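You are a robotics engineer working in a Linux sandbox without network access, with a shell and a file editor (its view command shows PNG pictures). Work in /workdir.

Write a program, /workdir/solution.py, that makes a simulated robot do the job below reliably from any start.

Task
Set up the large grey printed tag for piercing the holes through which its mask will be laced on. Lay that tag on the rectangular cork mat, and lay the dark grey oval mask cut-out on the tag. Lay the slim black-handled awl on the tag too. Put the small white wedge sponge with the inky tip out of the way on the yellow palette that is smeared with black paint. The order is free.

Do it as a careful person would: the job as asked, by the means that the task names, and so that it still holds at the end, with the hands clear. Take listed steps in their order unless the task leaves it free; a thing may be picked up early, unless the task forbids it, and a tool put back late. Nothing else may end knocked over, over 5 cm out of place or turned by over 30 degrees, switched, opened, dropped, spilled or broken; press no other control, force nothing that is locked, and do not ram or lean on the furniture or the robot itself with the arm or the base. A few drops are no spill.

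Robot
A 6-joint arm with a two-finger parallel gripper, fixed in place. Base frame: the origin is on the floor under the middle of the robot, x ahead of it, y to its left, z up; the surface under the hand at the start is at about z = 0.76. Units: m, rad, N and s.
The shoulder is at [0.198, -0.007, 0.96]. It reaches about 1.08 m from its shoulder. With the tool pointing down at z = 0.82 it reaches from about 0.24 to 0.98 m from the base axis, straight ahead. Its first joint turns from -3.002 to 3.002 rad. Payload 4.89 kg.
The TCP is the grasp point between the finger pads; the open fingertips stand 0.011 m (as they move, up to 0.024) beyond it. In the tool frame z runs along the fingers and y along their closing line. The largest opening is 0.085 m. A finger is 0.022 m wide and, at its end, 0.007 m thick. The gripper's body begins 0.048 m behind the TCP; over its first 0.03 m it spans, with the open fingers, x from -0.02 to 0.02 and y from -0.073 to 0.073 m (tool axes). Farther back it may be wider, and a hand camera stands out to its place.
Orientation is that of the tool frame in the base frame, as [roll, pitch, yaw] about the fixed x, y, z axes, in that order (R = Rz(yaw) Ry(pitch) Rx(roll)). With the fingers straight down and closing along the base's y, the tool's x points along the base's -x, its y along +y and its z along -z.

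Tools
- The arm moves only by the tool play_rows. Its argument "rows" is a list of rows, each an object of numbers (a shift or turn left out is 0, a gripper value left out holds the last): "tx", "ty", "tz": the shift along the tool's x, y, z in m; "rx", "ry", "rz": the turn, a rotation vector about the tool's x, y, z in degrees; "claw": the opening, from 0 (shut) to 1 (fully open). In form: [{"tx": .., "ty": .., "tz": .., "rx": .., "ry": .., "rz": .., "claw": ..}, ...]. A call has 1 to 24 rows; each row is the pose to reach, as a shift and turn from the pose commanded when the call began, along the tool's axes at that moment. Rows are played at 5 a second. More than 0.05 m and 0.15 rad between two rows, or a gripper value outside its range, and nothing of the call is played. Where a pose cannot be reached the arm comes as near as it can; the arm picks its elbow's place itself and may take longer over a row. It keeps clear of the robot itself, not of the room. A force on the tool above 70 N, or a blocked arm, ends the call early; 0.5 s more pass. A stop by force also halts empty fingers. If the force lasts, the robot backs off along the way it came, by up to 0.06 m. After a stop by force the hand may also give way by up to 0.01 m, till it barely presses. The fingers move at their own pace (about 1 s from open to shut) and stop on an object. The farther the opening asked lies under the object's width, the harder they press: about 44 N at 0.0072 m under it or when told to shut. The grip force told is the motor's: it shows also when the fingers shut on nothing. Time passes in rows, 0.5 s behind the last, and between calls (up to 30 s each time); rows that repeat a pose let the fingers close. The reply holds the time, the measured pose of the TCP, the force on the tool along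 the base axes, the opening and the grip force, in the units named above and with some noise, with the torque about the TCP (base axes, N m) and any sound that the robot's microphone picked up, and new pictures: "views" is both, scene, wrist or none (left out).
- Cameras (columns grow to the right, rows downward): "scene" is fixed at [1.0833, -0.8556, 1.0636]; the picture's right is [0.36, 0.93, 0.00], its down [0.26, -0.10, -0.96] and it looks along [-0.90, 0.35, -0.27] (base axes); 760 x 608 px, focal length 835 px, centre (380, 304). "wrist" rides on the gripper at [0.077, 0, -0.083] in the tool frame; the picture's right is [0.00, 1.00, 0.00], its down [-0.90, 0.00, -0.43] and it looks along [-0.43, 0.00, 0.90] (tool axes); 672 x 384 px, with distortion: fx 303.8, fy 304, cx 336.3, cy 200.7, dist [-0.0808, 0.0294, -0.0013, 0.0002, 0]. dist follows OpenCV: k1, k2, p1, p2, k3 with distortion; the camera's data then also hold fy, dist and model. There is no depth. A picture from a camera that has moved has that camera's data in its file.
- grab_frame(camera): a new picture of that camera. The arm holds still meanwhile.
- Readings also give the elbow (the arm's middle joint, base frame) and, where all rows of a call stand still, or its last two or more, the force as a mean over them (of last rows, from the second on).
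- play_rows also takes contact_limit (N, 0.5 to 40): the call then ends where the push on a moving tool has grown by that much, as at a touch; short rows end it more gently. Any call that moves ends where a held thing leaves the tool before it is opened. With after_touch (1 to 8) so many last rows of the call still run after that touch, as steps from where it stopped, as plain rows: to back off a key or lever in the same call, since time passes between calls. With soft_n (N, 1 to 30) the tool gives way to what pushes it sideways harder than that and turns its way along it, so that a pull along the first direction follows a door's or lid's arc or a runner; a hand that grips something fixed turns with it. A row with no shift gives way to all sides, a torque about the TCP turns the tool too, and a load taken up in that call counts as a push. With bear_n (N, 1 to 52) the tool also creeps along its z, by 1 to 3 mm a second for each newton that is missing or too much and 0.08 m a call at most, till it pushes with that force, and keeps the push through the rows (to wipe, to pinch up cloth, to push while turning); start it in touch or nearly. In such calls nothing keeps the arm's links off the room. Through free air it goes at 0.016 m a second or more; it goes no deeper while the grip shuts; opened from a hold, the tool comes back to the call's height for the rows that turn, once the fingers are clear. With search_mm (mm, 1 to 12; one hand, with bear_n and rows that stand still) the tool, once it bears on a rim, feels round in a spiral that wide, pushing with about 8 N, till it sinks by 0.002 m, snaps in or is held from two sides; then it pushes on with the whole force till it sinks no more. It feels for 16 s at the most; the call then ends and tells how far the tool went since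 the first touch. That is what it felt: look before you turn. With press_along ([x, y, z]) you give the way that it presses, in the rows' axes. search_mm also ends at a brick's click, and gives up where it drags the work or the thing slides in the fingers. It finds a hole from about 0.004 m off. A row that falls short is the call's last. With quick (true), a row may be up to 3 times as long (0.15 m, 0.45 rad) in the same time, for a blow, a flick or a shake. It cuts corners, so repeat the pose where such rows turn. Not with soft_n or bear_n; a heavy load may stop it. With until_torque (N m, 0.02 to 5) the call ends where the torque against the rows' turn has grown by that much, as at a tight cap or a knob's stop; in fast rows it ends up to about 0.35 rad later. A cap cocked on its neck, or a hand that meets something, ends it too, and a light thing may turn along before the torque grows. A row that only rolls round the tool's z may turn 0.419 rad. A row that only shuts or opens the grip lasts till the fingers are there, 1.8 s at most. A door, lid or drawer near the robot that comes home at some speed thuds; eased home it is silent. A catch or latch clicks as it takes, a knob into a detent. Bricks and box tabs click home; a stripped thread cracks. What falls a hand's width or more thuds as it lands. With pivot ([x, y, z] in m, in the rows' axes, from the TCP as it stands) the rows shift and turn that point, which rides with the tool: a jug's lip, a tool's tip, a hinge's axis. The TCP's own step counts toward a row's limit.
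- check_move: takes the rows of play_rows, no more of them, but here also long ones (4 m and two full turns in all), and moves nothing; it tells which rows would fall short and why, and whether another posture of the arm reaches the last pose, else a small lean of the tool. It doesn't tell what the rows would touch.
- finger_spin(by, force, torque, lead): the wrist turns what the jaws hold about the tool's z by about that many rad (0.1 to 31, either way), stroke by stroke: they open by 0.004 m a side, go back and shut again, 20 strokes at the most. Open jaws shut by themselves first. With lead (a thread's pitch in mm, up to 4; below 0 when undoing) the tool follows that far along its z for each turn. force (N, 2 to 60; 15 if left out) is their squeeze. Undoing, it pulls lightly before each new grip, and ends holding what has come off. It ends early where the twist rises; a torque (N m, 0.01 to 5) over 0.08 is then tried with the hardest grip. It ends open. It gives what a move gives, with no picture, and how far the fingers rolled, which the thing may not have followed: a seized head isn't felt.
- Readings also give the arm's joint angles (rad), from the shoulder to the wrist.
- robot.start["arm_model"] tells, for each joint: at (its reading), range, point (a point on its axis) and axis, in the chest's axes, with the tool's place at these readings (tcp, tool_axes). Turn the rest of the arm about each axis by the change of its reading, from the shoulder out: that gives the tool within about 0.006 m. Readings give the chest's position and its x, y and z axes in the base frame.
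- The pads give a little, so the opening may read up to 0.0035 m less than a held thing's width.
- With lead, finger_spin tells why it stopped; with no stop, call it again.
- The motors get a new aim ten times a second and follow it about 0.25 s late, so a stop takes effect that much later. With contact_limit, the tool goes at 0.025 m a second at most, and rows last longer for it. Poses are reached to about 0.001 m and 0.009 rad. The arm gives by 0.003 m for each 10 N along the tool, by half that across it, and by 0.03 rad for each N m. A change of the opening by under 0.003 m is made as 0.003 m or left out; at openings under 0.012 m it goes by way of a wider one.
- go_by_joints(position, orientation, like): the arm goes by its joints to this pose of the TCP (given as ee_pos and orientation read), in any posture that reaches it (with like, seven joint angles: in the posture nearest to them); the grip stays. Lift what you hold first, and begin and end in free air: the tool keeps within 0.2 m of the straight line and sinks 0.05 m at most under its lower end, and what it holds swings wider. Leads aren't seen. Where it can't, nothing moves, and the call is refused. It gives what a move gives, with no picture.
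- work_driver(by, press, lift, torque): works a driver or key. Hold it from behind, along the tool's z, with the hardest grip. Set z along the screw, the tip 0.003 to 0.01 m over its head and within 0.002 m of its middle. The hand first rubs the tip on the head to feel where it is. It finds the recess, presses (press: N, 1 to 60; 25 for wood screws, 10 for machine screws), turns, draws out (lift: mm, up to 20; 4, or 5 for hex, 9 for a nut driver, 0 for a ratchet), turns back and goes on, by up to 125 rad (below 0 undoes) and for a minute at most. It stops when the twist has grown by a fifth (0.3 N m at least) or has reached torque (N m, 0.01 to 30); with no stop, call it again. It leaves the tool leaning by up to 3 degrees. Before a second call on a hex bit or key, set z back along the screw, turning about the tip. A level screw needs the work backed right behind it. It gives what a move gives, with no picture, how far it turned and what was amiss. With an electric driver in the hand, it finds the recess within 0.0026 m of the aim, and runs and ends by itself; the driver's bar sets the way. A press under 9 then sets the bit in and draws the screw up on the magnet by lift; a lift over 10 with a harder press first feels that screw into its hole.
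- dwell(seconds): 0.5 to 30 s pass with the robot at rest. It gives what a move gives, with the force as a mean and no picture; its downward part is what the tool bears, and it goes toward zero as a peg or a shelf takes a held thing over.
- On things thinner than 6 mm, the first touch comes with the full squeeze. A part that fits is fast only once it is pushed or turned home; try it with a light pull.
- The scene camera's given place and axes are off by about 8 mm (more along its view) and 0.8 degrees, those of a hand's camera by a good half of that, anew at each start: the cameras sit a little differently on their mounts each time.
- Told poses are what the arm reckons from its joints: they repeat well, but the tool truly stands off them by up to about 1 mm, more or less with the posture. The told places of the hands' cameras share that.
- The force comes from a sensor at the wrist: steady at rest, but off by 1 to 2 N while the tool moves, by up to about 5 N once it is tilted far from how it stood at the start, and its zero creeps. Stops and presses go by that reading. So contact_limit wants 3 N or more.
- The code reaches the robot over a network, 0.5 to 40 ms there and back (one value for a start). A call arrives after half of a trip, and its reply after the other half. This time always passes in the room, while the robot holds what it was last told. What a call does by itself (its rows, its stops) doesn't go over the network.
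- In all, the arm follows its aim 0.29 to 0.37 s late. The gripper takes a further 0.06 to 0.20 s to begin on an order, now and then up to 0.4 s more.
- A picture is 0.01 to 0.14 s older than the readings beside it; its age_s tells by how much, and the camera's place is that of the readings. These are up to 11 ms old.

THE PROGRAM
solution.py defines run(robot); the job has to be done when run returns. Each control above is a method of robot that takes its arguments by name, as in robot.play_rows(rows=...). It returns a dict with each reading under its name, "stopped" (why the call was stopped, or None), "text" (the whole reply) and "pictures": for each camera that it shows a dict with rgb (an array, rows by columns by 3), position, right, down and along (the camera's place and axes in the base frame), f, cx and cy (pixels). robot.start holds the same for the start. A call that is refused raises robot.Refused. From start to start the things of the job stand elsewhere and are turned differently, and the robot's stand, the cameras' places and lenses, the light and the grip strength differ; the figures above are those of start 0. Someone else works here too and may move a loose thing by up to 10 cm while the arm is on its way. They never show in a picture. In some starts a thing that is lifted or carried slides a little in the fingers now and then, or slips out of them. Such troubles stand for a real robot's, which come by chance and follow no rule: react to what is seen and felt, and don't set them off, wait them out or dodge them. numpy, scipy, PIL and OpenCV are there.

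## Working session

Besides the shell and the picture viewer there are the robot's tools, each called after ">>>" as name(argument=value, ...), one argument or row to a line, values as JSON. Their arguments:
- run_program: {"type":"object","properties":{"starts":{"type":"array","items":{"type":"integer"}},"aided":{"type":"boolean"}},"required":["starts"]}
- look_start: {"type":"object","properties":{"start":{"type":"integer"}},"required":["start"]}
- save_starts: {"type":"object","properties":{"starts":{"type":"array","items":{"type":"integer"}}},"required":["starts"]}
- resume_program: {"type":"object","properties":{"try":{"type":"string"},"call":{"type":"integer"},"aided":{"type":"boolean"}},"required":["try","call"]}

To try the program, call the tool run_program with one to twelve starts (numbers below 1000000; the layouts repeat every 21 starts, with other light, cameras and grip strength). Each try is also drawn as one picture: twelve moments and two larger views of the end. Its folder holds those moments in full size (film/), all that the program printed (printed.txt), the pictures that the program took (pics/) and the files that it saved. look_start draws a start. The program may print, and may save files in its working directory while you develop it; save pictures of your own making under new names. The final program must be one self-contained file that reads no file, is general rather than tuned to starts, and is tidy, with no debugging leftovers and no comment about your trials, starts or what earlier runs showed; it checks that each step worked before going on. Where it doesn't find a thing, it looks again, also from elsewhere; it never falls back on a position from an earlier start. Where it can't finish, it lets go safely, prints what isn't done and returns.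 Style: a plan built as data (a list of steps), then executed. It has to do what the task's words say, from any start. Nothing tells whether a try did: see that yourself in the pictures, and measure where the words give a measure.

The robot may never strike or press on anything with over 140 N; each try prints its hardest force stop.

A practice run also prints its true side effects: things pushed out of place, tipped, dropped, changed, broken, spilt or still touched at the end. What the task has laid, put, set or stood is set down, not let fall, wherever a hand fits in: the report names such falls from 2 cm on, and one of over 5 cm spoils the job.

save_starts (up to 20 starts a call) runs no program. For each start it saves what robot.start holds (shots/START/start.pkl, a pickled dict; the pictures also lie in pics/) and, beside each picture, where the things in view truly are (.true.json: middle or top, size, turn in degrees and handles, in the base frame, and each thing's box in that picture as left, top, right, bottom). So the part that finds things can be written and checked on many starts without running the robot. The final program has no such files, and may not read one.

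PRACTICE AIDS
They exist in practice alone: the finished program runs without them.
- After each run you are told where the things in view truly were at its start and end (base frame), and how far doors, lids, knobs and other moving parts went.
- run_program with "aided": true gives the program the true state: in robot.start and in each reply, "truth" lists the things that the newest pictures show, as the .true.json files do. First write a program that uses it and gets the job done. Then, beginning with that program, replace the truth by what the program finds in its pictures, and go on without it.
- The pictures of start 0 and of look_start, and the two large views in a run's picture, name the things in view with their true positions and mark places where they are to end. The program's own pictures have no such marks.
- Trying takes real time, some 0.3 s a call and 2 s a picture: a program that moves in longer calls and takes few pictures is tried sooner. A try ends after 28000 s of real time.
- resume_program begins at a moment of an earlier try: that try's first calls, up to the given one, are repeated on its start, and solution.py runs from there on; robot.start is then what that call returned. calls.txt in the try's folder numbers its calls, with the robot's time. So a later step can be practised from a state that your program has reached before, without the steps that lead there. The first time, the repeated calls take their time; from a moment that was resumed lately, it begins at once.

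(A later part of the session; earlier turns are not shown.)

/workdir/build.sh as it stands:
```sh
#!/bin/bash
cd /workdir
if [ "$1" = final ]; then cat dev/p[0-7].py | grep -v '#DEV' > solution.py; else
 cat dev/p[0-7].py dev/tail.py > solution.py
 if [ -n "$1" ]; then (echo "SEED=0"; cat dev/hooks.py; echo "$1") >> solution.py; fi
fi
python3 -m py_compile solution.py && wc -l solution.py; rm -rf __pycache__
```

```bash
cd /workdir; ./build.sh; cat dev/p6*; cat dev/brief.py
```

```text
1729 solution.py

# ------------------------------------------------------ moving and looking

WANTED_ROOM = 0.014


def look_pose(point, height, yaw, opening, slant=np.zeros(3)):
    """The camera over the point, which then shows in the part of the picture that the fingers leave free."""
    axes = turn(slant) @ leaning(yaw, 0, 13)
    return Pose(point + turn(slant) @ UP * height - axes @ CAMERA_AT, axes, opening)


class Scout:
    """Travels over the table without touching anything, and keeps track of the things on it."""

    def __init__(self, robot):
        self.robot, self.arm = robot, Arm(robot)
        self.mount = np.zeros(6)
        self.bench = None
        self.grip = None
        self.fresh = []
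        self.seen_in = {}
        self.alarms = {}
        scene = robot.start["pictures"]["scene"]
        ray = np.add(scene["along"], np.multiply(scene["down"], (0.6 * len(scene["rgb"]) - scene["cy"]) / scene["f"]))
        self.centre = scene["position"] + ray * (TABLE_GUESS - scene["position"][2]) / ray[2]

    @property
    def idle_opening(self):
        return self.grip.shut if self.grip else FULL_OPENING

    def route(self, goal, floor, aside):
        """Up to the floor, across, and down; None if that is out of reach.  A load goes with a bow to one side."""
        chain, start = self.arm.chain, self.arm.aim
        ends, (first, last) = zip(self.arm.raised(start, floor), self.arm.raised(goal, floor))
        line, rotation = ends[1].at - ends[0].at, turn_between(start.axes, goal.axes)
        halfway = turn_between(start.axes @ turn(rotation / 2), chain.forward((first + last) / 2)[1])
        count = int(max(np.abs(last - first).max() / 0.11, (np.linalg.norm(line) + 2 * abs(aside)) / 0.025)) + 1
        way = [ends[0]]
        for part in np.arange(1, count) / count:
            at, axes = chain.forward(first + (last - first) * part)[:2]
            if self.grip:
                at = ends[0].at + line * part + heading(bearing(line) + np.pi / 2) * aside * np.sin(np.pi * part)
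                axes = start.axes @ turn(rotation * part) if np.linalg.norm(halfway) < 1.2 else axes
            way.append(Pose(at, axes, start.opening + (goal.opening - start.opening) * part))
        if self.grip and any(chain.solve(pose) is None for pose in way[2::3]):
            return None
        return way + [ends[1], goal]

    def clearance(self, pose, tops):
        """The least room around the hand and its load."""
        if not self.grip:
            return room(balls_at(pose), tops)
        balls = balls_at(pose, self.grip.load)
        return min(room(balls, tops), self.bench.over_table(balls))

    def overflight(self, way):
        """The share of the way on which the load hangs over something that stands on the table."""
        points = np.vstack([pose.world(self.grip.load[:, :3]) for pose in way])
        return float(np.mean(self.bench.read(self.bench.heights, points) > 0.013))

    def travel(self, goal):
        """An empty hand goes high over everything; a load stays low, and goes round what stands in its way."""
        start = self.arm.aim
        floor = min(start.at[2], goal.at[2])
        if not self.grip and gap(start.at, goal.at) > 0.03:
            floor = max(floor, self.centre[2] + 0.14)
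        tops = self.bench.obstacles(self.grip and self.grip.thing) if self.bench else np.zeros((0, 3))
        ends = [(pose.at, self.clearance(pose, tops) - 0.003) for pose in (start, goal)]
        bows = (0, 0.04, -0.04, 0.08, -0.08, 0.12, -0.12) if self.grip else (0,)
        choices = [(lift + 0.3 * abs(bow), lift, bow) for lift in np.arange(0, 0.2, 0.02) for bow in bows]
        best, least_cost = None, np.inf
        for effort, lift, bow in sorted(choices):
            way = self.route(goal, floor + lift, bow) if effort < least_cost else None
            if way:
                wanted = [min([0.018] + [spare + 0.15 * gap(pose.at, at) for at, spare in ends]) for pose in way]
                lack = max(np.subtract(wanted, [self.clearance(pose, tops) for pose in way]).max(), 0)
                cost = effort + 25 * lack + (0.5 * self.overflight(way) if self.grip else 0)
                if lack < 0.01 and cost < least_cost:
                    best, least_cost = way, cost
                    chosen = lift, bow  #DEV
        if best is None:
            raise Trouble("there is no free way for the hand")
        dev('travel', np.round(goal.at, 3), 'lift %.2f aside %.2f room %.3f' % (*chosen, min(self.clearance(p, tops) for p in best))) if self.grip else 0  #DEV
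        self.arm.move(*best, stride=0.03 if self.grip else 0.045)
        self.arm.settle()

    def choose(self, options, *ignored, least=-0.003):
        """Of (cost, poses, result), the result with the best balance of cost and room that is in reach."""
        chain, tops = self.arm.chain, self.bench.obstacles(*ignored)
        best, best_value = None, -np.inf
        for cost, poses, result in sorted(options, key=lambda option: option[0]):
            if WANTED_ROOM - cost <= best_value:
                break
            poses = poses() if callable(poses) else poses
            spare = min([WANTED_ROOM] + [room(balls_at(pose), tops) for pose in poses])
            stops = sum(any(pose.is_near(stop, 0.05, 0.15) for pose in poses) for stop in self.arm.blocked)
            cost += 0.01 * stops
            if spare < least or stops > 2 or spare - cost <= best_value:
                continue
            solutions = (chain.solve(pose, JOINT_SPARE) for pose in poses)
            angles = list(itertools.takewhile(lambda q: q is not None, solutions))
            if len(angles) == len(poses):
                wrists = np.vstack([chain.wrist_balls(q) for q in angles])
                cost += 0.008 * (np.ptp(angles, axis=0)[5] > np.pi)
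                if spare - cost > best_value and min(room(wrists, tops), self.bench.over_table(wrists)) > 0:
                    best, best_value = result, spare - cost
                    self.why = 'room %.4f cost %.4f' % (spare, cost)  #DEV
        return best

    def picture(self):
        view = View(self.robot.grab_frame(camera="wrist")["pictures"]["wrist"], self.mount, self.arm.pose.opening)
        devshot(self, view)  #DEV
        return view

    def arc(self, farther, facing):
        """Six camera poses on an arc around the robot, about the part of the table that the scene camera faces."""
        chain, poses = self.arm.chain, []
        distance, middle = gap(self.centre, chain.base), bearing(self.centre - chain.base)
        for angle in middle + np.radians(np.arange(-35, 36, 2)):
            points = (chain.base + heading(angle) * (distance + farther - nearer) + UP * self.centre[2]
                      for nearer in np.arange(0, 0.2, 0.02))
            choices = (look_pose(point, 0.36, angle + facing, self.idle_opening) for point in points)
            poses += itertools.islice(filter(chain.reaches, choices), 1)
        return [poses[round(index)] for index in np.linspace(0, len(poses) - 1, 6)] if poses else []

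    def survey(self):
        """Pictures of the table from three arcs."""
        views = []
        for farther, facing in ((-0.16, 1.5 * np.pi), (0.03, np.pi), (0.2, 0.5 * np.pi)):
            poses = self.arc(farther, facing)
            if poses and gap(poses[-1].at, self.arm.aim.at) < gap(poses[0].at, self.arm.aim.at):
                poses.reverse()
            for pose in poses:
                self.travel(pose)
                views.append(self.picture())
        return views

    def touch_down(self, pose, deeper=0.012):
        """Lower the hand to just over the pose, then on until it meets something."""
        self.arm.move(pose.moved(UP * 0.009), stride=0.015)
        stopped = self.arm.play([pose.moved(-UP * deeper)], stride=0.002, contact_limit=3.5)
        if not stopped or "changed by" not in stopped:
            raise Trouble(stopped or "nothing was felt where the surface should be")

    def feel_table(self):
        """The table's height, by a light touch on a bare spot; a second spot is tried if the first one surprises."""
        bench, touched = self.bench, []
        bare = ~bench.contours & (bench.litter == 0) & (bench.insets > 0.03)
        spots = bench.grid.points(ndimage.distance_transform_edt(bare) * bench.grid.pitch > 0.02, 10)
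        for _ in range(2):
            poses = [standing(spot, downward(bearing(self.arm.chain.base - spot)), [0.03], bench.table + 0.015)
                     for spot in spots if all(gap(spot, other) > 0.1 for other in touched)]
            options = [(0.05 * gap(pose.at, self.centre), [pose.moved(UP * 0.04), pose], pose) for pose in poses]
            pose = self.choose(options)
            if pose is None:
                break
            self.travel(pose.moved(UP * 0.04))
            self.touch_down(pose, 0.03)
            touched.append(self.arm.pose.at - UP * finger_reach(pose.opening))
            self.arm.move(pose.moved(UP * 0.04))
            if abs(touched[0][2] - bench.table) < 0.002:
                break
        return min((point[2] for point in touched), default=bench.table)

    def chart(self, views):
        """Map the table anew and search it for the things whose places are not known."""
        earlier, self.bench = self.bench, Bench(views, self.centre)
        known = earlier.places
        for thing in (MAT, PALETTE, TAG, MASK, AWL, SPONGE):
            place = known.get(thing) or self.bench.search(thing, views)
            devplace('survey', place)  #DEV
            if thing in known or place.score >= 0.8 * thing.least_score:
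                self.bench.take_out(place)
                self.bench.places[thing] = place
        if known:
            self.bench.strewn |= earlier.strewn
            self.bench.gather()

    def explore(self):
        """Learn the camera's mount, the table and the places of all things."""
        self.arm.leave_mast()
        self.arm.move(self.arm.raised(self.arm.aim, self.centre[2] + 0.24)[0].opened(FULL_OPENING))
        views = self.survey()
        self.mount[:] = calibrate(views, self.centre)
        self.bench = Bench(views, self.centre)
        self.centre = at_height(self.centre, self.feel_table())
        self.mount[:] = calibrate(views, self.centre)
        dev('table %.4f' % self.centre[2], np.round(self.mount, 4))  #DEV
        self.chart(views)

    def look(self, place, apart_from):
        """A picture of a place from above, taken well away from these earlier ones."""
        outward = heading(bearing(place.at - self.arm.chain.base) - np.pi / 2)
        along = heading(bearing(place.at - self.arm.chain.base))
        slants = [outward * b for b in (0, 0.2, 0.4)]
        slants += [along * a + outward * b for a in (0.3, -0.3) for b in (0, 0.25)]
        height = 0.25 + 0.5 * place.thing.radius
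        options = []
        for yaw, slant in itertools.product(np.radians(np.arange(0, 360, 15)), slants):
            pose = look_pose(place.at, height, yaw, self.idle_opening, slant)
            camera = pose.world(CAMERA_AT)
            breadth = np.abs((place.outline - place.at) @ heading(yaw)).max()
            cost = (0.02 * np.linalg.norm(slant) + 0.5 * max(breadth - 0.065, 0)
                    + 0.002 * np.linalg.norm(turn_between(self.arm.aim.axes, pose.axes))
                    + sum(max(0.12 - gap(camera, view.told_at), 0) for view in apart_from))
            options.append((cost, [pose], pose))
        pose = self.choose(options)
        if pose is None:
            raise Trouble(f"the camera cannot get over the {place.thing.name}")
        self.travel(pose)
        self.fresh.append(self.picture())
        return self.fresh[-1]

    def spot(self, expected, views, reach):
        """The best fit near the expected place, at the height that the thing has there."""
        thing, bench = expected.thing, self.bench
        near, far = (find(thing, views[-1:], expected.at, radius) for radius in (0.012, reach))
        place = near if near.is_like(expected, 0.01) and near.score > 0.8 * far.score else far
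        level = bench.level(thing, place.at)
        if thing is MASK and len(views) > 1:
            place = max((views[-1].slid(place, z) for z in np.arange(bench.table, bench.table + 0.08, 0.001)),
                        key=lambda p: likeness(views[-2:], p.outline, Grid(p.at + UP * thing.rise, 0.06, 0.001)) or 0)
            level = place.at[2] if bench.is_raised(place) else bench.level(thing, place.at)
        if abs(level - expected.at[2]) > 0.002:
            place = find(thing, views[-1:], views[-1].slid(place, level).at, 0.02)
        devplace('spot', place)  #DEV
        return views[-1].slid(place, level)

    def follow(self, expected):
        """A thing's place from a picture that shows all of it; looks from up to four sides.  None if it is gone."""
        thing, views, known = expected.thing, [], expected
        for attempt in range(4):
            reusable = [view for view in self.fresh if not views and view.shows(expected)]
            views.append(reusable[-1] if reusable else self.look(expected, views))
            if thing is MASK and attempt == 0 and self.bench.is_raised(expected):
                views.append(self.look(expected, views))
            place = self.spot(expected, views, 0.13 if attempt < 2 else 0.2)
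            unmoved = place.is_like(known, 0.01)
            if place.score >= thing.least_score * (0.7 if unmoved else 1):
                if views[-1].shows(place) and (unmoved or thing is not MASK or len(views) > 1):
                    self.seen_in[thing] = views[-1]
                    return place
                expected = place
        return None

    def locate(self, thing):
        """Where a thing lies now.  Looks where it was, then from other sides, then all over the table."""
        place = self.follow(self.bench.places[thing]) if thing in self.bench.places else None
        if place is None:
            self.bench.places.pop(thing, None)
            self.chart(self.survey())
            place = self.follow(self.bench.places[thing]) if thing in self.bench.places else None
        if place is None:
            raise Trouble(f"the {thing.name} is nowhere to be seen")
        self.bench.places[thing] = place
        return place

    def doubts(self, place, check, failed):
        """Whether a failed check counts: not if it has just given a false alarm at the same place."""
        earlier = self.alarms.pop((check, place.thing), None)
        if failed and not (earlier and earlier.is_like(place, 0.006)):
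            self.alarms[check, place.thing] = place
        return (check, place.thing) in self.alarms

    def confirm(self, thing):
        """A last look before touching: raises Trouble if the thing seems moved."""
        place = self.bench.places[thing]
        grid = Grid(place.at + UP * thing.rise, thing.radius + 0.02, 0.001)
        alike = likeness([self.seen_in[thing], self.picture()], place.outline, grid, slack=2)
        dev('confirm', thing.name, alike and round(alike, 2))  #DEV
        self.fresh = []
        if self.doubts(place, "place", alike is not None and alike < 0.3):
            raise Trouble(f"the {thing.name} has been moved")
import sys,glob,re
for d in sorted(glob.glob('/workdir/runs/'+sys.argv[1]+'*')):
    L=open(d+'/out.txt').read().replace('np.float64','').split('\n')
    print('###',d[14:],L[0][:12])
    print('  confirm',' '.join('%s:%s'%(l.split()[1][:3],l.split()[2]) for l in L if l.startswith('confirm')))
    print('  plans',' | '.join(re.sub(r' cost [-0-9.]+| grip|plan |room ','',l) for l in L if l.startswith('plan')))
    print('  F',' '.join(l.split()[-1] for l in L if l.startswith(('took sponge','over sponge'))),'travel',' '.join('%s/%s'%(l.split()[-5],l.split()[-1]) for l in L if l.startswith('travel')),'over',' '.join(l.split()[-1] for l in L if l.startswith('overhang')))
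    low={}
    for l in L:
        m=re.match(r'  (spot|survey) (\w+) ([0-9.]+)',l)
        if m: low.setdefault(m[2],[]).append(float(m[3]))
    print('  min',{k:min(v) for k,v in low.items()})
    n={}
    for l in L:
        m=re.match(r' +\[moved call \d+\] ([a-z -]+) \[',l)
        if m: n[m[1]]=n.get(m[1],0)+1
        if 'TROUBLE' in l or 'Error' in l: print('  ',l[:140])
    print('  moved',n)
```

>>> run_program(
  starts=[216,173,217,175,190,191],
  aided=true,
)

```text
start 216: the program ran to its end; ended at 398 s after 148 calls; force stops 0; side effects: none; picture: runs/051_start216/film.png
truly, at the start (base frame, m): printed tag middle [0.455, -0.482, 0.761], turned -137.0 degrees; cork piercing mat top [0.7, -0.58, 0.768], turned -135.0 degrees; mask cut-out middle [0.46, -0.629, 0.804], turned -135.0 degrees; awl middle [0.196, -0.468, 0.767], turned 33.0 degrees; wedge sponge middle [0.265, -0.553, 0.767]; paint palette middle [0.336, -0.725, 0.765], turned -135.0 degrees; coffee mug middle [0.258, -0.677, 0.81], turned -127.0 degrees; short eyelash yarn middle [0.362, -0.593, 0.761]; thread spool middle [0.46, -0.629, 0.782], turned -135.0 degrees; cord offcut middle [0.374, -0.666, 0.761]; long eyelash yarn middle [0.373, -0.697, 0.761]; rubber roller middle [0.109, -0.643, 0.777], turned to -0.0 degrees (shut 0.0, open 360.0); plastic spatula middle [0.274, -0.73, 0.764], turned -135.0 degrees; plastic card middle [0.328, -0.752, 0.767], turned -135.0 degrees; punch pin middle [0.55, -0.662, 0.787], slid to -0.0 (shut 0.0, open 0.006); leaf stencil middle [0.555, -0.331, 0.761], its own corners [[0.565, -0.197, 0.761], [0.448, -0.25, 0.761], [0.545, -0.464, 0.76], [0.661, -0.412, 0.761]], 100% lying open
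truly, at the end (base frame, m): printed tag middle [0.703, -0.582, 0.769], turned -44.0 degrees; cork piercing mat top [0.7, -0.58, 0.768], turned -135.0 degrees; mask cut-out middle [0.708, -0.594, 0.77], turned 137.0 degrees; awl middle [0.687, -0.553, 0.776], turned 47.0 degrees; wedge sponge middle [0.337, -0.717, 0.775]; paint palette middle [0.336, -0.725, 0.765], turned -135.0 degrees; punch lever middle [0.585, -0.698, 0.826], turned to -0.0 degrees (shut 0.0, open 24.0); cork piercing mat middle [0.7, -0.58, 0.764], turned -135.0 degrees; punch pin middle [0.55, -0.662, 0.787], slid to -0.0 (shut 0.0, open 0.006); lever punch middle [0.579, -0.691, 0.782], turned -135.0 degrees; lid middle [0.683, -0.419, 0.818], turned 15.0 degrees; thread spool middle [0.457, -0.627, 0.782], turned -135.0 degrees; medium jar middle [0.683, -0.419, 0.79], turned 15.0 degrees; brick stencil middle [0.633, -0.409, 0.76], its own corners [[0.633, -0.335, 0.76], [0.582, -0.355, 0.76], [0.633, -0.483, 0.76], [0.684, -0.463, 0.76]], 100% lying open; shallow paint pot middle [0.68, -0.37, 0.768], turned -135.0 degrees; black lacing cord middle [0.491, -0.838, 0.761]
truly, parts that move: rubber roller turns from 0 (shut) to 360 (open) degrees: -0 at the start, -0 to -0 on the way, -0 at the end; punch pin slides from 0 (shut) to 6 (open) mm: -0 at the start, -0 to -0 on the way, -0 at the end; punch lever turns from 0 (shut) to 24 (open) degrees: -0 at the start, -0 to -0 on the way, -0 at the end

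start 173: the program ran to its end; ended at 398 s after 151 calls; force stops 0; side effects: none; picture: runs/051_start173/film.png
truly, at the start (base frame, m): printed tag middle [0.42, -0.517, 0.761], turned -137.0 degrees; cork piercing mat top [0.665, -0.615, 0.768], turned -135.0 degrees; mask cut-out middle [0.424, -0.665, 0.804], turned -135.0 degrees; awl middle [0.121, -0.589, 0.767], turned -69.0 degrees; wedge sponge middle [0.23, -0.588, 0.767]; paint palette middle [0.3, -0.761, 0.765], turned -135.0 degrees; ink roller middle [0.041, -0.647, 0.77], turned -135.0 degrees; rubber roller middle [0.073, -0.679, 0.777], turned to -0.0 degrees (shut 0.0, open 360.0); computer mouse middle [0.106, -0.76, 0.773], turned -135.0 degrees; coffee mug middle [0.223, -0.712, 0.81], turned -127.0 degrees; plastic cup middle [0.183, -0.821, 0.797], turned -135.0 degrees; plastic spatula middle [0.238, -0.765, 0.764], turned -135.0 degrees; marker pen middle [-0.03, -0.903, 0.769], turned 35.0 degrees; short eyelash yarn middle [0.327, -0.628, 0.761]; cyan paint bottle middle [-0.186, -0.597, 0.567], turned 39.0 degrees; marker pen cap middle [-0.001, -0.943, 0.769], turned 35.0 degrees
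truly, at the end (base frame, m): printed tag middle [0.665, -0.621, 0.769], turned -44.0 degrees; cork piercing mat top [0.665, -0.616, 0.768], turned -135.0 degrees; mask cut-out middle [0.67, -0.633, 0.77], turned 137.0 degrees; awl middle [0.651, -0.593, 0.776], turned 46.0 degrees; wedge sponge middle [0.303, -0.751, 0.775]; paint palette middle [0.3, -0.761, 0.765], turned -135.0 degrees; punch lever middle [0.55, -0.733, 0.826], turned to -0.0 degrees (shut 0.0, open 24.0); cork piercing mat middle [0.665, -0.616, 0.764], turned -135.0 degrees; punch pin middle [0.514, -0.698, 0.787], slid to -0.0 (shut 0.0, open 0.006); lever punch middle [0.543, -0.727, 0.782], turned -135.0 degrees; lid middle [0.648, -0.454, 0.818], turned 15.0 degrees; thread spool middle [0.422, -0.663, 0.782], turned -135.0 degrees; medium jar middle [0.648, -0.454, 0.79], turned 15.0 degrees; brick stencil middle [0.598, -0.444, 0.76], its own corners [[0.597, -0.37, 0.76], [0.546, -0.391, 0.76], [0.598, -0.519, 0.76], [0.649, -0.498, 0.76]], 100% lying open; shallow paint pot middle [0.645, -0.405, 0.768], turned -135.0 degrees; black lacing cord middle [0.456, -0.873, 0.761]
truly, parts that move: rubber roller turns from 0 (shut) to 360 (open) degrees: -0 at the start, -0 to -0 on the way, -0 at the end; punch lever turns from 0 (shut) to 24 (open) degrees: -0 at the start, -0 to -0 on the way, -0 at the end; punch pin slides from 0 (shut) to 6 (open) mm: -0 at the start, -0 to -0 on the way, -0 at the end

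start 217: the program ran to its end; ended at 444 s after 167 calls; force stops 0; side effects: none; picture: runs/051_start217/film.png
truly, at the start (base frame, m): printed tag middle [0.42, -0.517, 0.761], turned -137.0 degrees; cork piercing mat top [0.665, -0.615, 0.768], turned -135.0 degrees; mask cut-out middle [0.424, -0.665, 0.804], turned -135.0 degrees; awl middle [0.189, -0.462, 0.767], turned -121.0 degrees; wedge sponge middle [0.23, -0.588, 0.767]; paint palette middle [0.3, -0.761, 0.765], turned -135.0 degrees; ink roller middle [0.041, -0.647, 0.77], turned -135.0 degrees; rubber roller middle [0.073, -0.679, 0.777], turned to -0.0 degrees (shut 0.0, open 360.0); coffee mug middle [0.223, -0.712, 0.81], turned -127.0 degrees; short eyelash yarn middle [0.327, -0.628, 0.761]; computer mouse middle [0.106, -0.76, 0.773], turned -135.0 degrees; plastic spatula middle [0.238, -0.765, 0.764], turned -135.0 degrees; cord offcut middle [0.339, -0.701, 0.761]; plastic cup middle [0.183, -0.821, 0.797], turned -135.0 degrees; long eyelash yarn middle [0.338, -0.733, 0.761]
truly, at the end (base frame, m): printed tag middle [0.666, -0.627, 0.769], turned -48.0 degrees; cork piercing mat top [0.666, -0.615, 0.768], turned -135.0 degrees; mask cut-out middle [0.671, -0.64, 0.77], turned 161.0 degrees; awl middle [0.654, -0.597, 0.776], turned 42.0 degrees; wedge sponge middle [0.302, -0.75, 0.775]; paint palette middle [0.3, -0.761, 0.765], turned -135.0 degrees; lid middle [0.648, -0.454, 0.818], turned 15.0 degrees; cork piercing mat middle [0.666, -0.615, 0.764], turned -135.0 degrees; medium jar middle [0.648, -0.454, 0.79], turned 15.0 degrees; punch lever middle [0.55, -0.733, 0.826], turned to -0.0 degrees (shut 0.0, open 24.0); brick stencil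 middle [0.598, -0.444, 0.76], its own corners [[0.597, -0.37, 0.76], [0.546, -0.391, 0.76], [0.598, -0.519, 0.76], [0.649, -0.498, 0.76]], 100% lying open; shallow paint pot middle [0.645, -0.405, 0.768], turned -135.0 degrees; small glue bottle middle [0.639, -0.368, 0.768], turned -66.0 degrees; punch pin middle [0.514, -0.698, 0.787], slid to -0.0 (shut 0.0, open 0.006); lever punch middle [0.543, -0.727, 0.782], turned -135.0 degrees; leaf stencil middle [0.52, -0.366, 0.761], its own corners [[0.53, -0.233, 0.761], [0.413, -0.285, 0.761], [0.509, -0.499, 0.76], [0.626, -0.447, 0.761]], 100% lying open
truly, parts that move: rubber roller turns from 0 (shut) to 360 (open) degrees: -0 at the start, -0 to -0 on the way, -0 at the end; binder clip handle turns from 0 (shut) to 32 (open) degrees: -0 at the start, -0 to -0 on the way, -0 at the end; punch lever turns from 0 (shut) to 24 (open) degrees: -0 at the start, -0 to -0 on the way, -0 at the end; punch pin slides from 0 (shut) to 6 (open) mm: -0 at the start, -0 to -0 on the way, -0 at the end

start 175: the program ran to its end; ended at 763 s after 226 calls; force stops 0; side effects: none; picture: runs/051_start175/film.png
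truly, at the start (base frame, m): printed tag middle [0.42, -0.517, 0.761], turned -137.0 degrees; cork piercing mat top [0.665, -0.615, 0.768], turned -135.0 degrees; mask cut-out middle [0.424, -0.665, 0.804], turned -135.0 degrees; awl middle [0.189, -0.462, 0.767], turned -121.0 degrees; wedge sponge middle [0.23, -0.588, 0.767]; paint palette middle [0.3, -0.761, 0.765], turned -135.0 degrees; marker pen middle [-0.03, -0.903, 0.769], turned 35.0 degrees; rubber roller middle [0.073, -0.679, 0.777], turned to -0.0 degrees (shut 0.0, open 360.0); ink roller middle [0.041, -0.647, 0.77], turned -135.0 degrees; computer mouse middle [0.106, -0.76, 0.773], turned -135.0 degrees; marker pen cap middle [-0.001, -0.943, 0.769], turned 35.0 degrees; cup of creamer middle [0.099, -0.933, 0.788], turned -135.0 degrees; plastic cup middle [0.183, -0.821, 0.797], turned -135.0 degrees; coffee mug middle [0.223, -0.712, 0.81], turned -127.0 degrees; paint rag middle [-0.187, -1.05, 0.761], its own corners [[-0.197, -0.939, 0.761], [-0.292, -1.078, 0.764], [-0.177, -1.162, 0.764], [-0.078, -1.026, 0.761]], 100% lying open; plastic spatula middle [0.238, -0.765, 0.764], turned -135.0 degrees
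truly, at the end (base frame, m): printed tag middle [0.666, -0.616, 0.769], turned -44.0 degrees; cork piercing mat top [0.665, -0.616, 0.768], turned -135.0 degrees; mask cut-out middle [0.424, -0.708, 0.761], turned -133.0 degrees; awl middle [0.673, -0.608, 0.776], turned 47.0 degrees; wedge sponge middle [0.295, -0.751, 0.775]; paint palette middle [0.3, -0.761, 0.765], turned -135.0 degrees; lid middle [0.648, -0.454, 0.818], turned 15.0 degrees; cork piercing mat middle [0.665, -0.616, 0.764], turned -135.0 degrees; medium jar middle [0.648, -0.454, 0.79], turned 15.0 degrees; punch lever middle [0.55, -0.733, 0.826], turned to -0.0 degrees (shut 0.0, open 24.0); brick stencil middle [0.598, -0.444, 0.76], its own corners [[0.597, -0.37, 0.76], [0.546, -0.391, 0.76], [0.598, -0.519, 0.76], [0.649, -0.498, 0.76]], 100% lying open; shallow paint pot middle [0.645, -0.405, 0.768], turned -135.0 degrees; punch pin middle [0.514, -0.698, 0.787], slid to -0.0 (shut 0.0, open 0.006); small glue bottle middle [0.639, -0.368, 0.768], turned -66.0 degrees; lever punch middle [0.543, -0.727, 0.782], turned -135.0 degrees; blank tag middle [0.859, -0.364, 0.761], turned -135.0 degrees
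truly, parts that move: rubber roller turns from 0 (shut) to 360 (open) degrees: -0 at the start, -0 to -0 on the way, -0 at the end; punch lever turns from 0 (shut) to 24 (open) degrees: -0 at the start, -0 to -0 on the way, -0 at the end; punch pin slides from 0 (shut) to 6 (open) mm: -0 at the start, -0 to -0 on the way, -0 at the end
Setback while trying to lay the mask on the tag: the mask is not in the fingers
Setback while trying to lay the mask on the tag: there is no way to slide the mask to the table's edge
Setback while trying to lay the mask on the tag: there is no way to slide the mask to the table's edge
Setback while trying to lay the mask on the tag: there is no way to slide the mask to the table's edge
Setback while trying to lay the mask on the tag: there is no way to slide the mask to the table's edge
Setback while trying to lay the mask on the tag: there is no way to slide the mask to the table's edge
Setback while trying to lay the mask on the tag: there is no way to slide the mask to the table's edge
Setback while trying to lay the mask on the tag: there is no way to slide the mask to the table's edge
Setback while trying to lay the mask on the tag: there is no way to slide the mask to the table's edge
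Not done: lay the mask on the tag (there is no way to slide the mask to the table's edge).

start 190: the program ran to its end; ended at 424 s after 153 calls; force stops 0; side effects: none; picture: runs/051_start190/film.png
truly, at the start (base frame, m): printed tag middle [0.42, -0.517, 0.761], turned -137.0 degrees; cork piercing mat top [0.665, -0.615, 0.768], turned -135.0 degrees; mask cut-out middle [0.424, -0.665, 0.804], turned -135.0 degrees; awl middle [0.177, -0.501, 0.767], turned -168.0 degrees; wedge sponge middle [0.23, -0.588, 0.767]; paint palette middle [0.3, -0.761, 0.765], turned -135.0 degrees; leaf stencil middle [0.52, -0.366, 0.761], its own corners [[0.53, -0.233, 0.761], [0.413, -0.285, 0.761], [0.509, -0.499, 0.76], [0.626, -0.447, 0.761]], 100% lying open; painted sheet middle [0.537, -0.284, 0.76], its own corners [[0.517, -0.165, 0.76], [0.418, -0.264, 0.76], [0.558, -0.404, 0.761], [0.657, -0.305, 0.76]], 100% lying open; lid middle [0.648, -0.454, 0.818], turned 15.0 degrees; brick stencil middle [0.598, -0.444, 0.76], its own corners [[0.597, -0.37, 0.76], [0.546, -0.391, 0.76], [0.598, -0.519, 0.76], [0.649, -0.498, 0.76]], 100% lying open; small glue bottle middle [0.639, -0.368, 0.768], turned -66.0 degrees; shallow paint pot middle [0.645, -0.405, 0.768], turned -135.0 degrees; medium jar middle [0.648, -0.454, 0.79], turned 15.0 degrees; short eyelash yarn middle [0.327, -0.628, 0.761]; thread spool middle [0.424, -0.665, 0.782], turned -135.0 degrees
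truly, at the end (base frame, m): printed tag middle [0.666, -0.619, 0.769], turned -43.0 degrees; cork piercing mat top [0.665, -0.615, 0.768], turned -135.0 degrees; mask cut-out middle [0.67, -0.635, 0.77], turned 151.0 degrees; awl middle [0.636, -0.606, 0.776], turned -133.0 degrees; wedge sponge middle [0.3, -0.752, 0.775]; paint palette middle [0.3, -0.761, 0.765], turned -135.0 degrees; lid middle [0.648, -0.454, 0.818], turned 15.0 degrees; cork piercing mat middle [0.665, -0.615, 0.764], turned -135.0 degrees; medium jar middle [0.648, -0.454, 0.79], turned 15.0 degrees; punch lever middle [0.55, -0.733, 0.826], turned to -0.0 degrees (shut 0.0, open 24.0); brick stencil middle [0.598, -0.444, 0.76], its own corners [[0.597, -0.37, 0.76], [0.546, -0.391, 0.76], [0.598, -0.519, 0.76], [0.649, -0.498, 0.76]], 100% lying open; shallow paint pot middle [0.645, -0.405, 0.768], turned -135.0 degrees; punch pin middle [0.514, -0.698, 0.787], slid to -0.0 (shut 0.0, open 0.006); small glue bottle middle [0.639, -0.368, 0.768], turned -66.0 degrees; lever punch middle [0.543, -0.727, 0.782], turned -135.0 degrees; blank tag middle [0.859, -0.364, 0.761], turned -135.0 degrees
truly, parts that move: punch pin slides from 0 (shut) to 6 (open) mm: -0 at the start, -0 to -0 on the way, -0 at the end; rubber roller turns from 0 (shut) to 360 (open) degrees: -0 at the start, -0 to -0 on the way, -0 at the end; punch lever turns from 0 (shut) to 24 (open) degrees: -0 at the start, -0 to -0 on the way, -0 at the end; binder clip handle turns from 0 (shut) to 32 (open) degrees: -0 at the start, -0 to -0 on the way, -0 at the end

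start 191: the program ran to its end; ended at 412 s after 150 calls; force stops 0; side effects: none; picture: runs/051_start191/film.png
truly, at the start (base frame, m): printed tag middle [0.491, -0.517, 0.761], turned -137.0 degrees; cork piercing mat top [0.736, -0.615, 0.768], turned -135.0 degrees; mask cut-out middle [0.495, -0.665, 0.804], turned -135.0 degrees; awl middle [0.27, -0.519, 0.767], turned 65.0 degrees; wedge sponge middle [0.301, -0.588, 0.767]; paint palette middle [0.371, -0.761, 0.765], turned -135.0 degrees; leaf stencil middle [0.59, -0.366, 0.761], its own corners [[0.6, -0.233, 0.761], [0.484, -0.285, 0.761], [0.58, -0.499, 0.76], [0.697, -0.447, 0.761]], 100% lying open; short eyelash yarn middle [0.398, -0.628, 0.761]; painted sheet middle [0.608, -0.284, 0.76], its own corners [[0.588, -0.165, 0.76], [0.489, -0.264, 0.76], [0.629, -0.404, 0.761], [0.728, -0.305, 0.76]], 100% lying open; coffee mug middle [0.293, -0.712, 0.81], turned -127.0 degrees; thread spool middle [0.495, -0.665, 0.782], turned -135.0 degrees; cord offcut middle [0.41, -0.701, 0.761]; brick stencil middle [0.668, -0.444, 0.76], its own corners [[0.668, -0.37, 0.76], [0.617, -0.391, 0.76], [0.669, -0.519, 0.76], [0.72, -0.498, 0.76]], 100% lying open; elastic offcut middle [0.678, -0.367, 0.761]; lid middle [0.718, -0.454, 0.818], turned 15.0 degrees; long eyelash yarn middle [0.408, -0.733, 0.761]
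truly, at the end (base frame, m): printed tag middle [0.738, -0.62, 0.769], turned -45.0 degrees; cork piercing mat top [0.736, -0.616, 0.768], turned -135.0 degrees; mask cut-out middle [0.753, -0.627, 0.77], turned -60.0 degrees; awl middle [0.725, -0.592, 0.776], turned 45.0 degrees; wedge sponge middle [0.373, -0.752, 0.775]; paint palette middle [0.371, -0.761, 0.765], turned -135.0 degrees; lid middle [0.718, -0.454, 0.818], turned 15.0 degrees; cork piercing mat middle [0.736, -0.616, 0.764], turned -135.0 degrees; punch lever middle [0.62, -0.733, 0.826], turned to -0.0 degrees (shut 0.0, open 24.0); medium jar middle [0.718, -0.454, 0.79], turned 15.0 degrees; punch pin middle [0.585, -0.698, 0.787], slid to -0.0 (shut 0.0, open 0.006); lever punch middle [0.614, -0.727, 0.782], turned -135.0 degrees; brick stencil middle [0.668, -0.444, 0.76], its own corners [[0.668, -0.37, 0.76], [0.617, -0.391, 0.76], [0.669, -0.519, 0.76], [0.72, -0.498, 0.76]], 100% lying open; shallow paint pot middle [0.716, -0.405, 0.768], turned -135.0 degrees; thread spool middle [0.492, -0.662, 0.782], turned -135.0 degrees; small glue bottle middle [0.709, -0.368, 0.768], turned -66.0 degrees
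truly, parts that move: rubber roller turns from 0 (shut) to 360 (open) degrees: -0 at the start, -0 to -0 on the way, -0 at the end; punch pin slides from 0 (shut) to 6 (open) mm: -0 at the start, -0 to -0 on the way, -0 at the end; punch lever turns from 0 (shut) to 24 (open) degrees: -0 at the start, -0 to -0 on the way, -0 at the end; binder clip handle turns from 0 (shut) to 32 (open) degrees: -0 at the start, -0 to -0 on the way, -0 at the end
```

```bash
cd /workdir; python3 dev/brief.py 051; grep -H 'hold:' runs/051*/out.txt; grep -n -v '^  spot\|^  survey' runs/051_start175/out.txt | sed -n 1,200p | cut -c1-200 | grep -n -A25 'lay the mask' | head -90
```

```text
### 051_start173 table 0.7600
  confirm tag:0.96 tag:0.97 tag:0.79 mat:0.76 mas:0.57 tag:0.86 awl:0.75 tag:0.68 spo:0.93 pal:0.88
  plans tag 0.0140 bite 223 -0.049 -1 lay -46 | mask 0.0120 bite 315 0 -1 lay -134 | awl 0.0140 | sponge 0.0124
  F 1.8 0.8 travel 0.00/0.025 0.00/0.024 0.10/0.028 0.02/0.007 over -0.0085 -0.0167 -0.0095 -0.0199 -0.0089 -0.0148 -0.0087 -0.0212
  min {'mat': 0.67, 'palette': 0.53, 'tag': 0.71, 'mask': 0.77, 'awl': 0.57, 'sponge': 0.45}
  moved {'printed tag': 4, 'mask cut-out': 2, 'awl': 3, 'wedge sponge': 2}
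### 051_start175 table 0.7603
  confirm awl:0.92 tag:0.98 awl:0.76 tag:0.97 tag:0.88 mat:0.79 mas:0.57 awl:0.91 tag:0.68 spo:0.92 pal:0.83
  plans awl 0.0140 | awl 0.0140 | tag 0.0140 bite 228 -0.049 -1 lay -45 | mask 0.0121 bite 315 0 -1 lay -133 | awl 0.0140 | sponge 0.0110
  F 1.0 0.7 travel 0.00/0.025 0.00/0.025 0.00/0.025 0.06/0.016 0.02/0.005 over -0.0106 -0.0284 -0.0215 -0.0103 -0.0271 -0.0217
  min {'mat': 0.85, 'palette': 0.63, 'tag': 0.73, 'mask': 0.87, 'awl': 0.86, 'sponge': 0.55}
   TROUBLE the mask is not in the fingers
   TROUBLE there is no way to slide the mask to the table's edge
   TROUBLE there is no way to slide the mask to the table's edge
   TROUBLE there is no way to slide the mask to the table's edge
   TROUBLE there is no way to slide the mask to the table's edge
   TROUBLE there is no way to slide the mask to the table's edge
   TROUBLE there is no way to slide the mask to the table's edge
   TROUBLE there is no way to slide the mask to the table's edge
   TROUBLE there is no way to slide the mask to the table's edge
  moved {'awl': 7, 'printed tag': 4, 'mask cut-out': 1, 'wedge sponge': 2}
### 051_start190 table 0.7600
  confirm tag:0.96 tag:0.97 tag:0.83 mat:0.84 mas:0.86 tag:0.91 awl:0.74 tag:0.68 spo:0.95 pal:0.94
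  plans tag 0.0140 bite 223 -0.049 -1 lay -45 | mask 0.0107 bite 315 0 1 lay -118 | awl 0.0140 | sponge 0.0140
  F 0.4 1.6 travel 0.00/0.025 0.00/0.023 0.04/0.025 0.02/0.009 over -0.0075 -0.0158 -0.0086 -0.0209 -0.0081 -0.0159 -0.0093 -0.0209
  min {'mat': 0.83, 'palette': 0.62, 'tag': 0.76, 'mask': 0.89, 'awl': 0.79, 'sponge': 0.59}
  moved {'printed tag': 4, 'mask cut-out': 2, 'awl': 3, 'wedge sponge': 2}
### 051_start191 table 0.7593
  confirm tag:0.98 tag:0.96 tag:0.83 mat:0.78 mas:0.89 tag:0.9 awl:0.92 tag:0.73 spo:0.3 pal:0.51
  plans tag 0.0140 bite 223 -0.049 -1 lay -45 | mask 0.0127 bite 315 0 1 lay 30 | awl 0.0140 | sponge 0.0139
  F 1.5 1.1 travel 0.00/0.025 0.00/0.024 0.06/0.023 0.00/0.008 over -0.0078 -0.0157 -0.0099 -0.0224 -0.0067 -0.0157 -0.0099 -0.0224
  min {'mat': 0.79, 'palette': 0.5, 'tag': 0.75, 'mask': 0.83, 'awl': 0.86, 'sponge': 0.57}
  moved {'printed tag': 4, 'mask cut-out': 2, 'thread spool': 1, 'awl': 3, 'wedge sponge': 2}
### 051_start216 table 0.7603
  confirm tag:0.97 tag:0.96 tag:0.81 mat:0.82 mas:0.51 tag:0.88 awl:0.87 tag:0.72 spo:0.95 pal:0.91
  plans tag 0.0140 bite 223 -0.049 -1 lay -45 | mask 0.0127 bite 315 0 -1 lay -133 | awl 0.0140 | sponge 0.0140
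  F 0.9 0.8 travel 0.00/0.025 0.00/0.023 0.04/0.023 0.02/0.009 over -0.008 -0.0157 -0.0091 -0.0201 -0.0075 -0.0163 -0.0089 -0.02
  min {'mat': 0.8, 'palette': 0.64, 'tag': 0.75, 'mask': 0.9, 'awl': 0.76, 'sponge': 0.57}
  moved {'printed tag': 4, 'mask cut-out': 2, 'awl': 3, 'wedge sponge': 2}
### 051_start217 table 0.7600
  confirm awl:0.9 tag:0.95 tag:0.98 tag:0.81 mat:0.85 mas:0.92 tag:0.89 awl:0.75 tag:0.68 spo:0.91 pal:0.89
  plans awl 0.0140 | tag 0.0140 bite 223 -0.049 -1 lay -45 | mask 0.0126 bite 315 0 1 lay -108 | awl 0.0140 | sponge 0.0140
  F 0.4 1.1 travel 0.00/0.025 0.00/0.025 0.00/0.023 0.06/0.029 0.02/0.011 over -0.001 -0.0149 -0.0093 -0.0214 -0.0007 -0.015 -0.0105 -0.0214
  min {'mat': 0.75, 'palette': 0.48, 'tag': 0.75, 'mask': 0.79, 'awl': 0.82, 'sponge': 0.56}
  moved {'awl': 5, 'printed tag': 4, 'mask cut-out': 2, 'wedge sponge': 2}
runs/051_start173/out.txt:hold: end 0.050 [0.0, 0.10000000149011612, 0.10000000149011612, 0.10000000149011612, 0.10000000149011612, 0.10000000149011612, 0.20000000298023224, 0.20000000298023224, 0.20000000298023224, 0.30000001192092896, 0.30000001192092896, 0.30000001192092896, 0.699999988079071, 1.600000023841858, 1.600000023841858, 1.600000023841858, 1.600000023841858, 1.600000023841858, 1.600000023841858, 1.600000023841858, 1.600000023841858, 1.600000023841858, 1.600000023841858, 1.600000023841858]
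runs/051_start175/out.txt:hold: end 0.050 [0.0, 0.0, 0.10000000149011612, 0.10000000149011612, 0.10000000149011612, 0.20000000298023224, 0.20000000298023224, 0.20000000298023224, 0.20000000298023224, 0.30000001192092896, 0.30000001192092896, 0.30000001192092896, 1.7999999523162842, 1.7000000476837158, 1.7000000476837158, 1.5, 1.600000023841858, 1.600000023841858, 1.600000023841858, 1.600000023841858, 1.7000000476837158, 1.600000023841858, 1.600000023841858, 1.600000023841858]
runs/051_start175/out.txt:hold: end 0.050 [0.0, 0.10000000149011612, 0.10000000149011612, 0.10000000149011612, 0.10000000149011612, 0.10000000149011612, 0.10000000149011612, 0.10000000149011612, 0.20000000298023224, 0.20000000298023224, 0.10000000149011612, 0.10000000149011612, 1.5, 1.5, 1.2000000476837158, 1.2999999523162842, 1.2999999523162842, 1.2999999523162842, 1.399999976158142, 1.399999976158142, 1.2999999523162842, 1.2999999523162842, 1.2999999523162842, 1.399999976158142]
runs/051_start175/out.txt:hold: end 0.052 [0.10000000149011612, 0.0, 0.10000000149011612, 0.20000000298023224, 0.30000001192092896, 0.30000001192092896, 0.30000001192092896, 0.30000001192092896, 0.30000001192092896, 0.20000000298023224, 0.30000001192092896, 0.20000000298023224, 0.20000000298023224, 1.600000023841858, 1.399999976158142, 1.399999976158142, 1.5, 1.5, 1.5, 1.5, 1.5, 1.5, 1.600000023841858, 1.600000023841858]
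runs/051_start190/out.txt:hold: end 0.051 [0.0, 0.10000000149011612, 0.0, 0.0, 0.0, 0.10000000149011612, 0.10000000149011612, 0.20000000298023224, 0.30000001192092896, 0.30000001192092896, 0.30000001192092896, 0.30000001192092896, 0.6000000238418579, 1.7000000476837158, 1.5, 1.600000023841858, 1.600000023841858, 1.600000023841858, 1.600000023841858, 1.600000023841858, 1.600000023841858, 1.600000023841858, 1.600000023841858, 1.600000023841858]
runs/051_start191/out.txt:hold: end 0.052 [0.4000000059604645, 0.4000000059604645, 0.0, -0.10000000149011612, -0.20000000298023224, -0.20000000298023224, -0.0, -0.10000000149011612, 0.0, 0.10000000149011612, -0.0, 0.0, -0.0, 1.399999976158142, 1.2999999523162842, 1.2999999523162842, 1.399999976158142, 1.399999976158142, 1.399999976158142, 1.399999976158142, 1.399999976158142, 1.399999976158142, 1.399999976158142, 1.399999976158142]
runs/051_start216/out.txt:hold: end 0.051 [0.0, 0.10000000149011612, 0.20000000298023224, 0.10000000149011612, 0.10000000149011612, 0.20000000298023224, 0.20000000298023224, 0.30000001192092896, 0.30000001192092896, 0.30000001192092896, 0.4000000059604645, 0.4000000059604645, 0.30000001192092896, 1.899999976158142, 1.7000000476837158, 1.5, 1.5, 1.600000023841858, 1.7000000476837158, 1.7999999523162842, 1.7999999523162842, 1.899999976158142, 1.899999976158142, 2.0]
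runs/051_start217/out.txt:hold: end 0.051 [0.0, 0.10000000149011612, 0.10000000149011612, 0.10000000149011612, 0.20000000298023224, 0.20000000298023224, 0.20000000298023224, 0.30000001192092896, 0.4000000059604645, 0.4000000059604645, 0.4000000059604645, 0.5, 0.5, 1.7999999523162842, 1.7999999523162842, 1.7000000476837158, 1.7000000476837158, 1.7000000476837158, 1.7000000476837158, 1.7000000476837158, 1.7000000476837158, 1.7000000476837158, 1.7000000476837158, 1.7000000476837158]
runs/051_start217/out.txt:hold: end 0.052 [0.10000000149011612, 0.0, 0.0, 0.0, 0.10000000149011612, 0.10000000149011612, 0.10000000149011612, 0.10000000149011612, 0.10000000149011612, 0.10000000149011612, 0.10000000149011612, 0.10000000149011612, 0.10000000149011612, 1.600000023841858, 1.5, 1.399999976158142, 1.399999976158142, 1.399999976158142, 1.399999976158142, 1.399999976158142, 1.399999976158142, 1.399999976158142, 1.5, 1.5]
63:86:== lay the mask on the tag  t=334.3
64-88:  pic 36
65-89:  pic 37
66-91:plan mask room 0.0121 cost 0.0127 bite 315 0 -1 lay -133
67-92:  pic 38
68-93:confirm mask 0.57
69-94:took mask 0.0 21.4
70-95:TROUBLE the mask is not in the fingers
71-96:     [moved call 136] mask cut-out [ 0.424 -0.665  0.804] -> [ 0.424 -0.708  0.761] -133.0 0
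72-97:  pic 39
73-99:  pic 40
74-101:  pic 41
75-103:TROUBLE there is no way to slide the mask to the table's edge
76-104:  pic 42
77-106:  pic 43
78-108:TROUBLE there is no way to slide the mask to the table's edge
79-109:  pic 44
80-111:  pic 45
81-113:TROUBLE there is no way to slide the mask to the table's edge
82-114:  pic 46
83-116:  pic 47
84-118:TROUBLE there is no way to slide the mask to the table's edge
85-119:  pic 48
86-121:  pic 49
87-123:TROUBLE there is no way to slide the mask to the table's edge
88-124:  pic 50
--
135:187:== lay the mask on the tag  t=763.4
136-188:== lay the awl on the tag  t=763.4
137-191:overhang awl -0.0271
138-192:== lay the sponge on the palette  t=763.4
139-195:overhang sponge -0.0217
```

View /workdir/runs/051_start175/film.png

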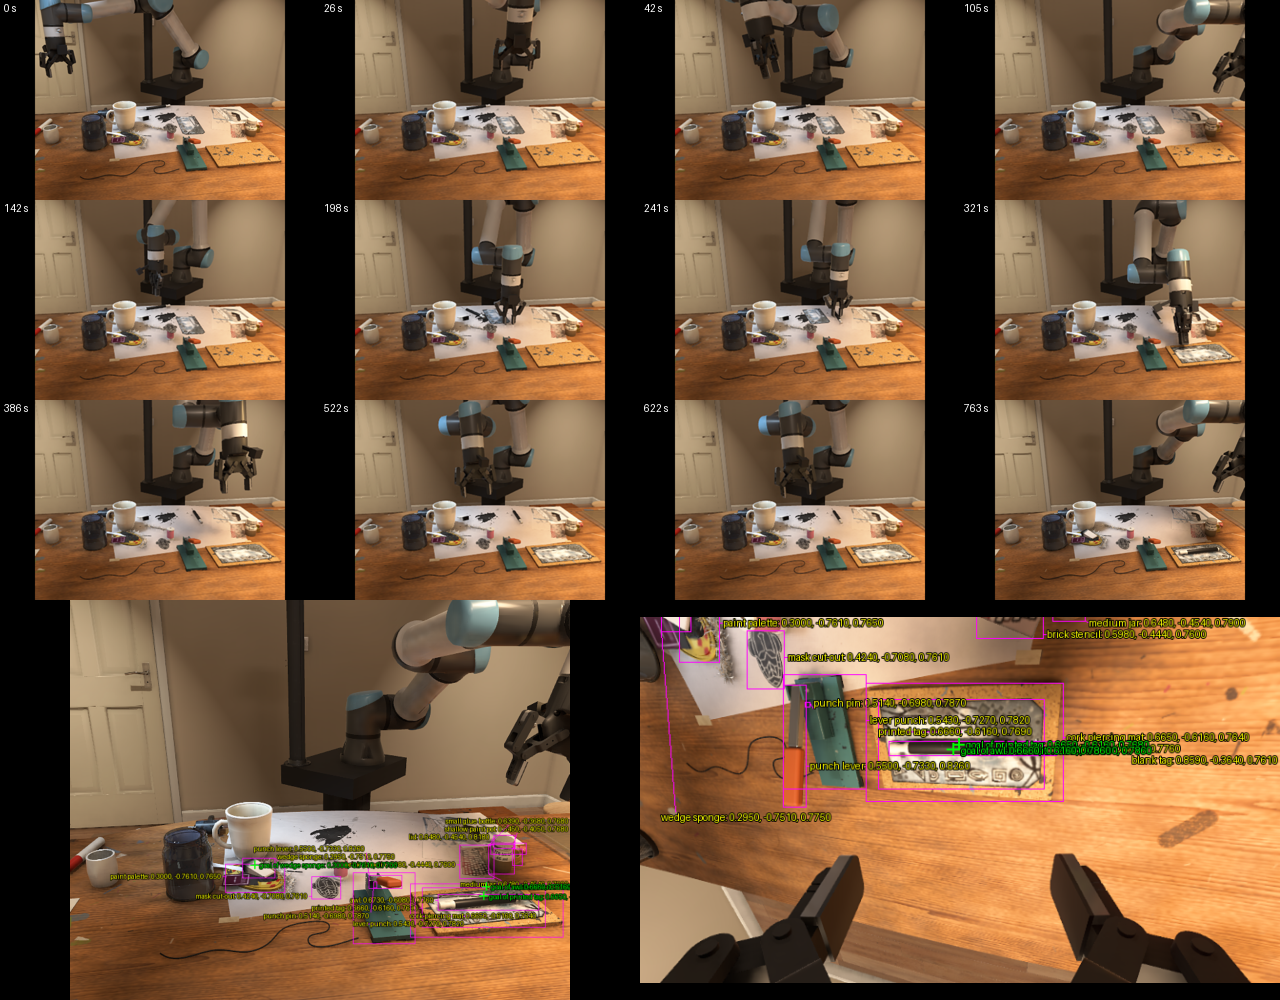

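```bash
cd /workdir; ls -d runs/*175*; sed -n 128,145p runs/051_start175/calls.txt | cut -c1-260; sed -n 86,104p runs/051_start175/out.txt | cut -c1-200; for d in runs/*start175; do echo $d; grep -c TROUBLE $d/out.txt; grep 'mask' $d/out.txt | grep -v 'spot\|survey' | cut -c1-160 | head -20; done
```

```text
runs/047_start175
runs/051_start175
128 364.9 s grab_frame
129 366.2 s play_rows
130 369.2 s play_rows
131 371.3 s play_rows
132 372.9 s play_rows
133 374.9 s play_rows
134 381.0 s play_rows
135 385.9 s play_rows
136 385.9 s grab_frame
137 392.4 s play_rows
138 392.4 s grab_frame
139 397.2 s play_rows
140 397.3 s grab_frame
141 419.3 s play_rows
142 420.1 s play_rows
143 423.8 s play_rows
144 423.8 s grab_frame
145 430.3 s play_rows
== lay the mask on the tag  t=334.3
  spot tag 0.76 [ 0.6663 -0.6153  0.7683] 47 err 1mm
  pic 36
  pic 37
  spot mask 0.96 [ 0.4245 -0.6651  0.8053] -45 err 1mm
plan mask room 0.0121 cost 0.0127 bite 315 0 -1 lay -133
  pic 38
confirm mask 0.57
took mask 0.0 21.4
TROUBLE the mask is not in the fingers
     [moved call 136] mask cut-out [ 0.424 -0.665  0.804] -> [ 0.424 -0.708  0.761] -133.0 0
  pic 39
  spot tag 0.76 [ 0.6663 -0.6161  0.7683] 47 err 0mm
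  pic 40
  spot mask 0.90 [ 0.424  -0.7077  0.7603] -43 err 0mm
  pic 41
  spot mask 0.87 [ 0.425  -0.7085  0.7603] -43 err 1mm
TROUBLE there is no way to slide the mask to the table's edge
  pic 42
runs/047_start175
1
== lay the mask on the tag  t=315.2
plan mask room 0.0122 cost 0.0127 bite 315 0 -1 lay -134
confirm mask 0.53
took mask 0.0008 21.2
over mask 0.0008 21.2
     [moved call 121] mask cut-out [ 0.424 -0.665  0.804] -> [ 0.672 -0.635  0.819] 136.0 42
     [moved call 129] mask cut-out [ 0.672 -0.635  0.819] -> [ 0.673 -0.635  0.77 ] 136.0 0
overhang mask -0.0132
== lay the mask on the tag  t=504.5
overhang mask -0.0135
runs/051_start175
9
== lay the mask on the tag  t=334.3
plan mask room 0.0121 cost 0.0127 bite 315 0 -1 lay -133
confirm mask 0.57
took mask 0.0 21.4
TROUBLE the mask is not in the fingers
     [moved call 136] mask cut-out [ 0.424 -0.665  0.804] -> [ 0.424 -0.708  0.761] -133.0 0
TROUBLE there is no way to slide the mask to the table's edge
TROUBLE there is no way to slide the mask to the table's edge
TROUBLE there is no way to slide the mask to the table's edge
TROUBLE there is no way to slide the mask to the table's edge
TROUBLE there is no way to slide the mask to the table's edge
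TROUBLE there is no way to slide the mask to the table's edge
TROUBLE there is no way to slide the mask to the table's edge
TROUBLE there is no way to slide the mask to the table's edge
== lay the mask on the tag  t=763.4
```

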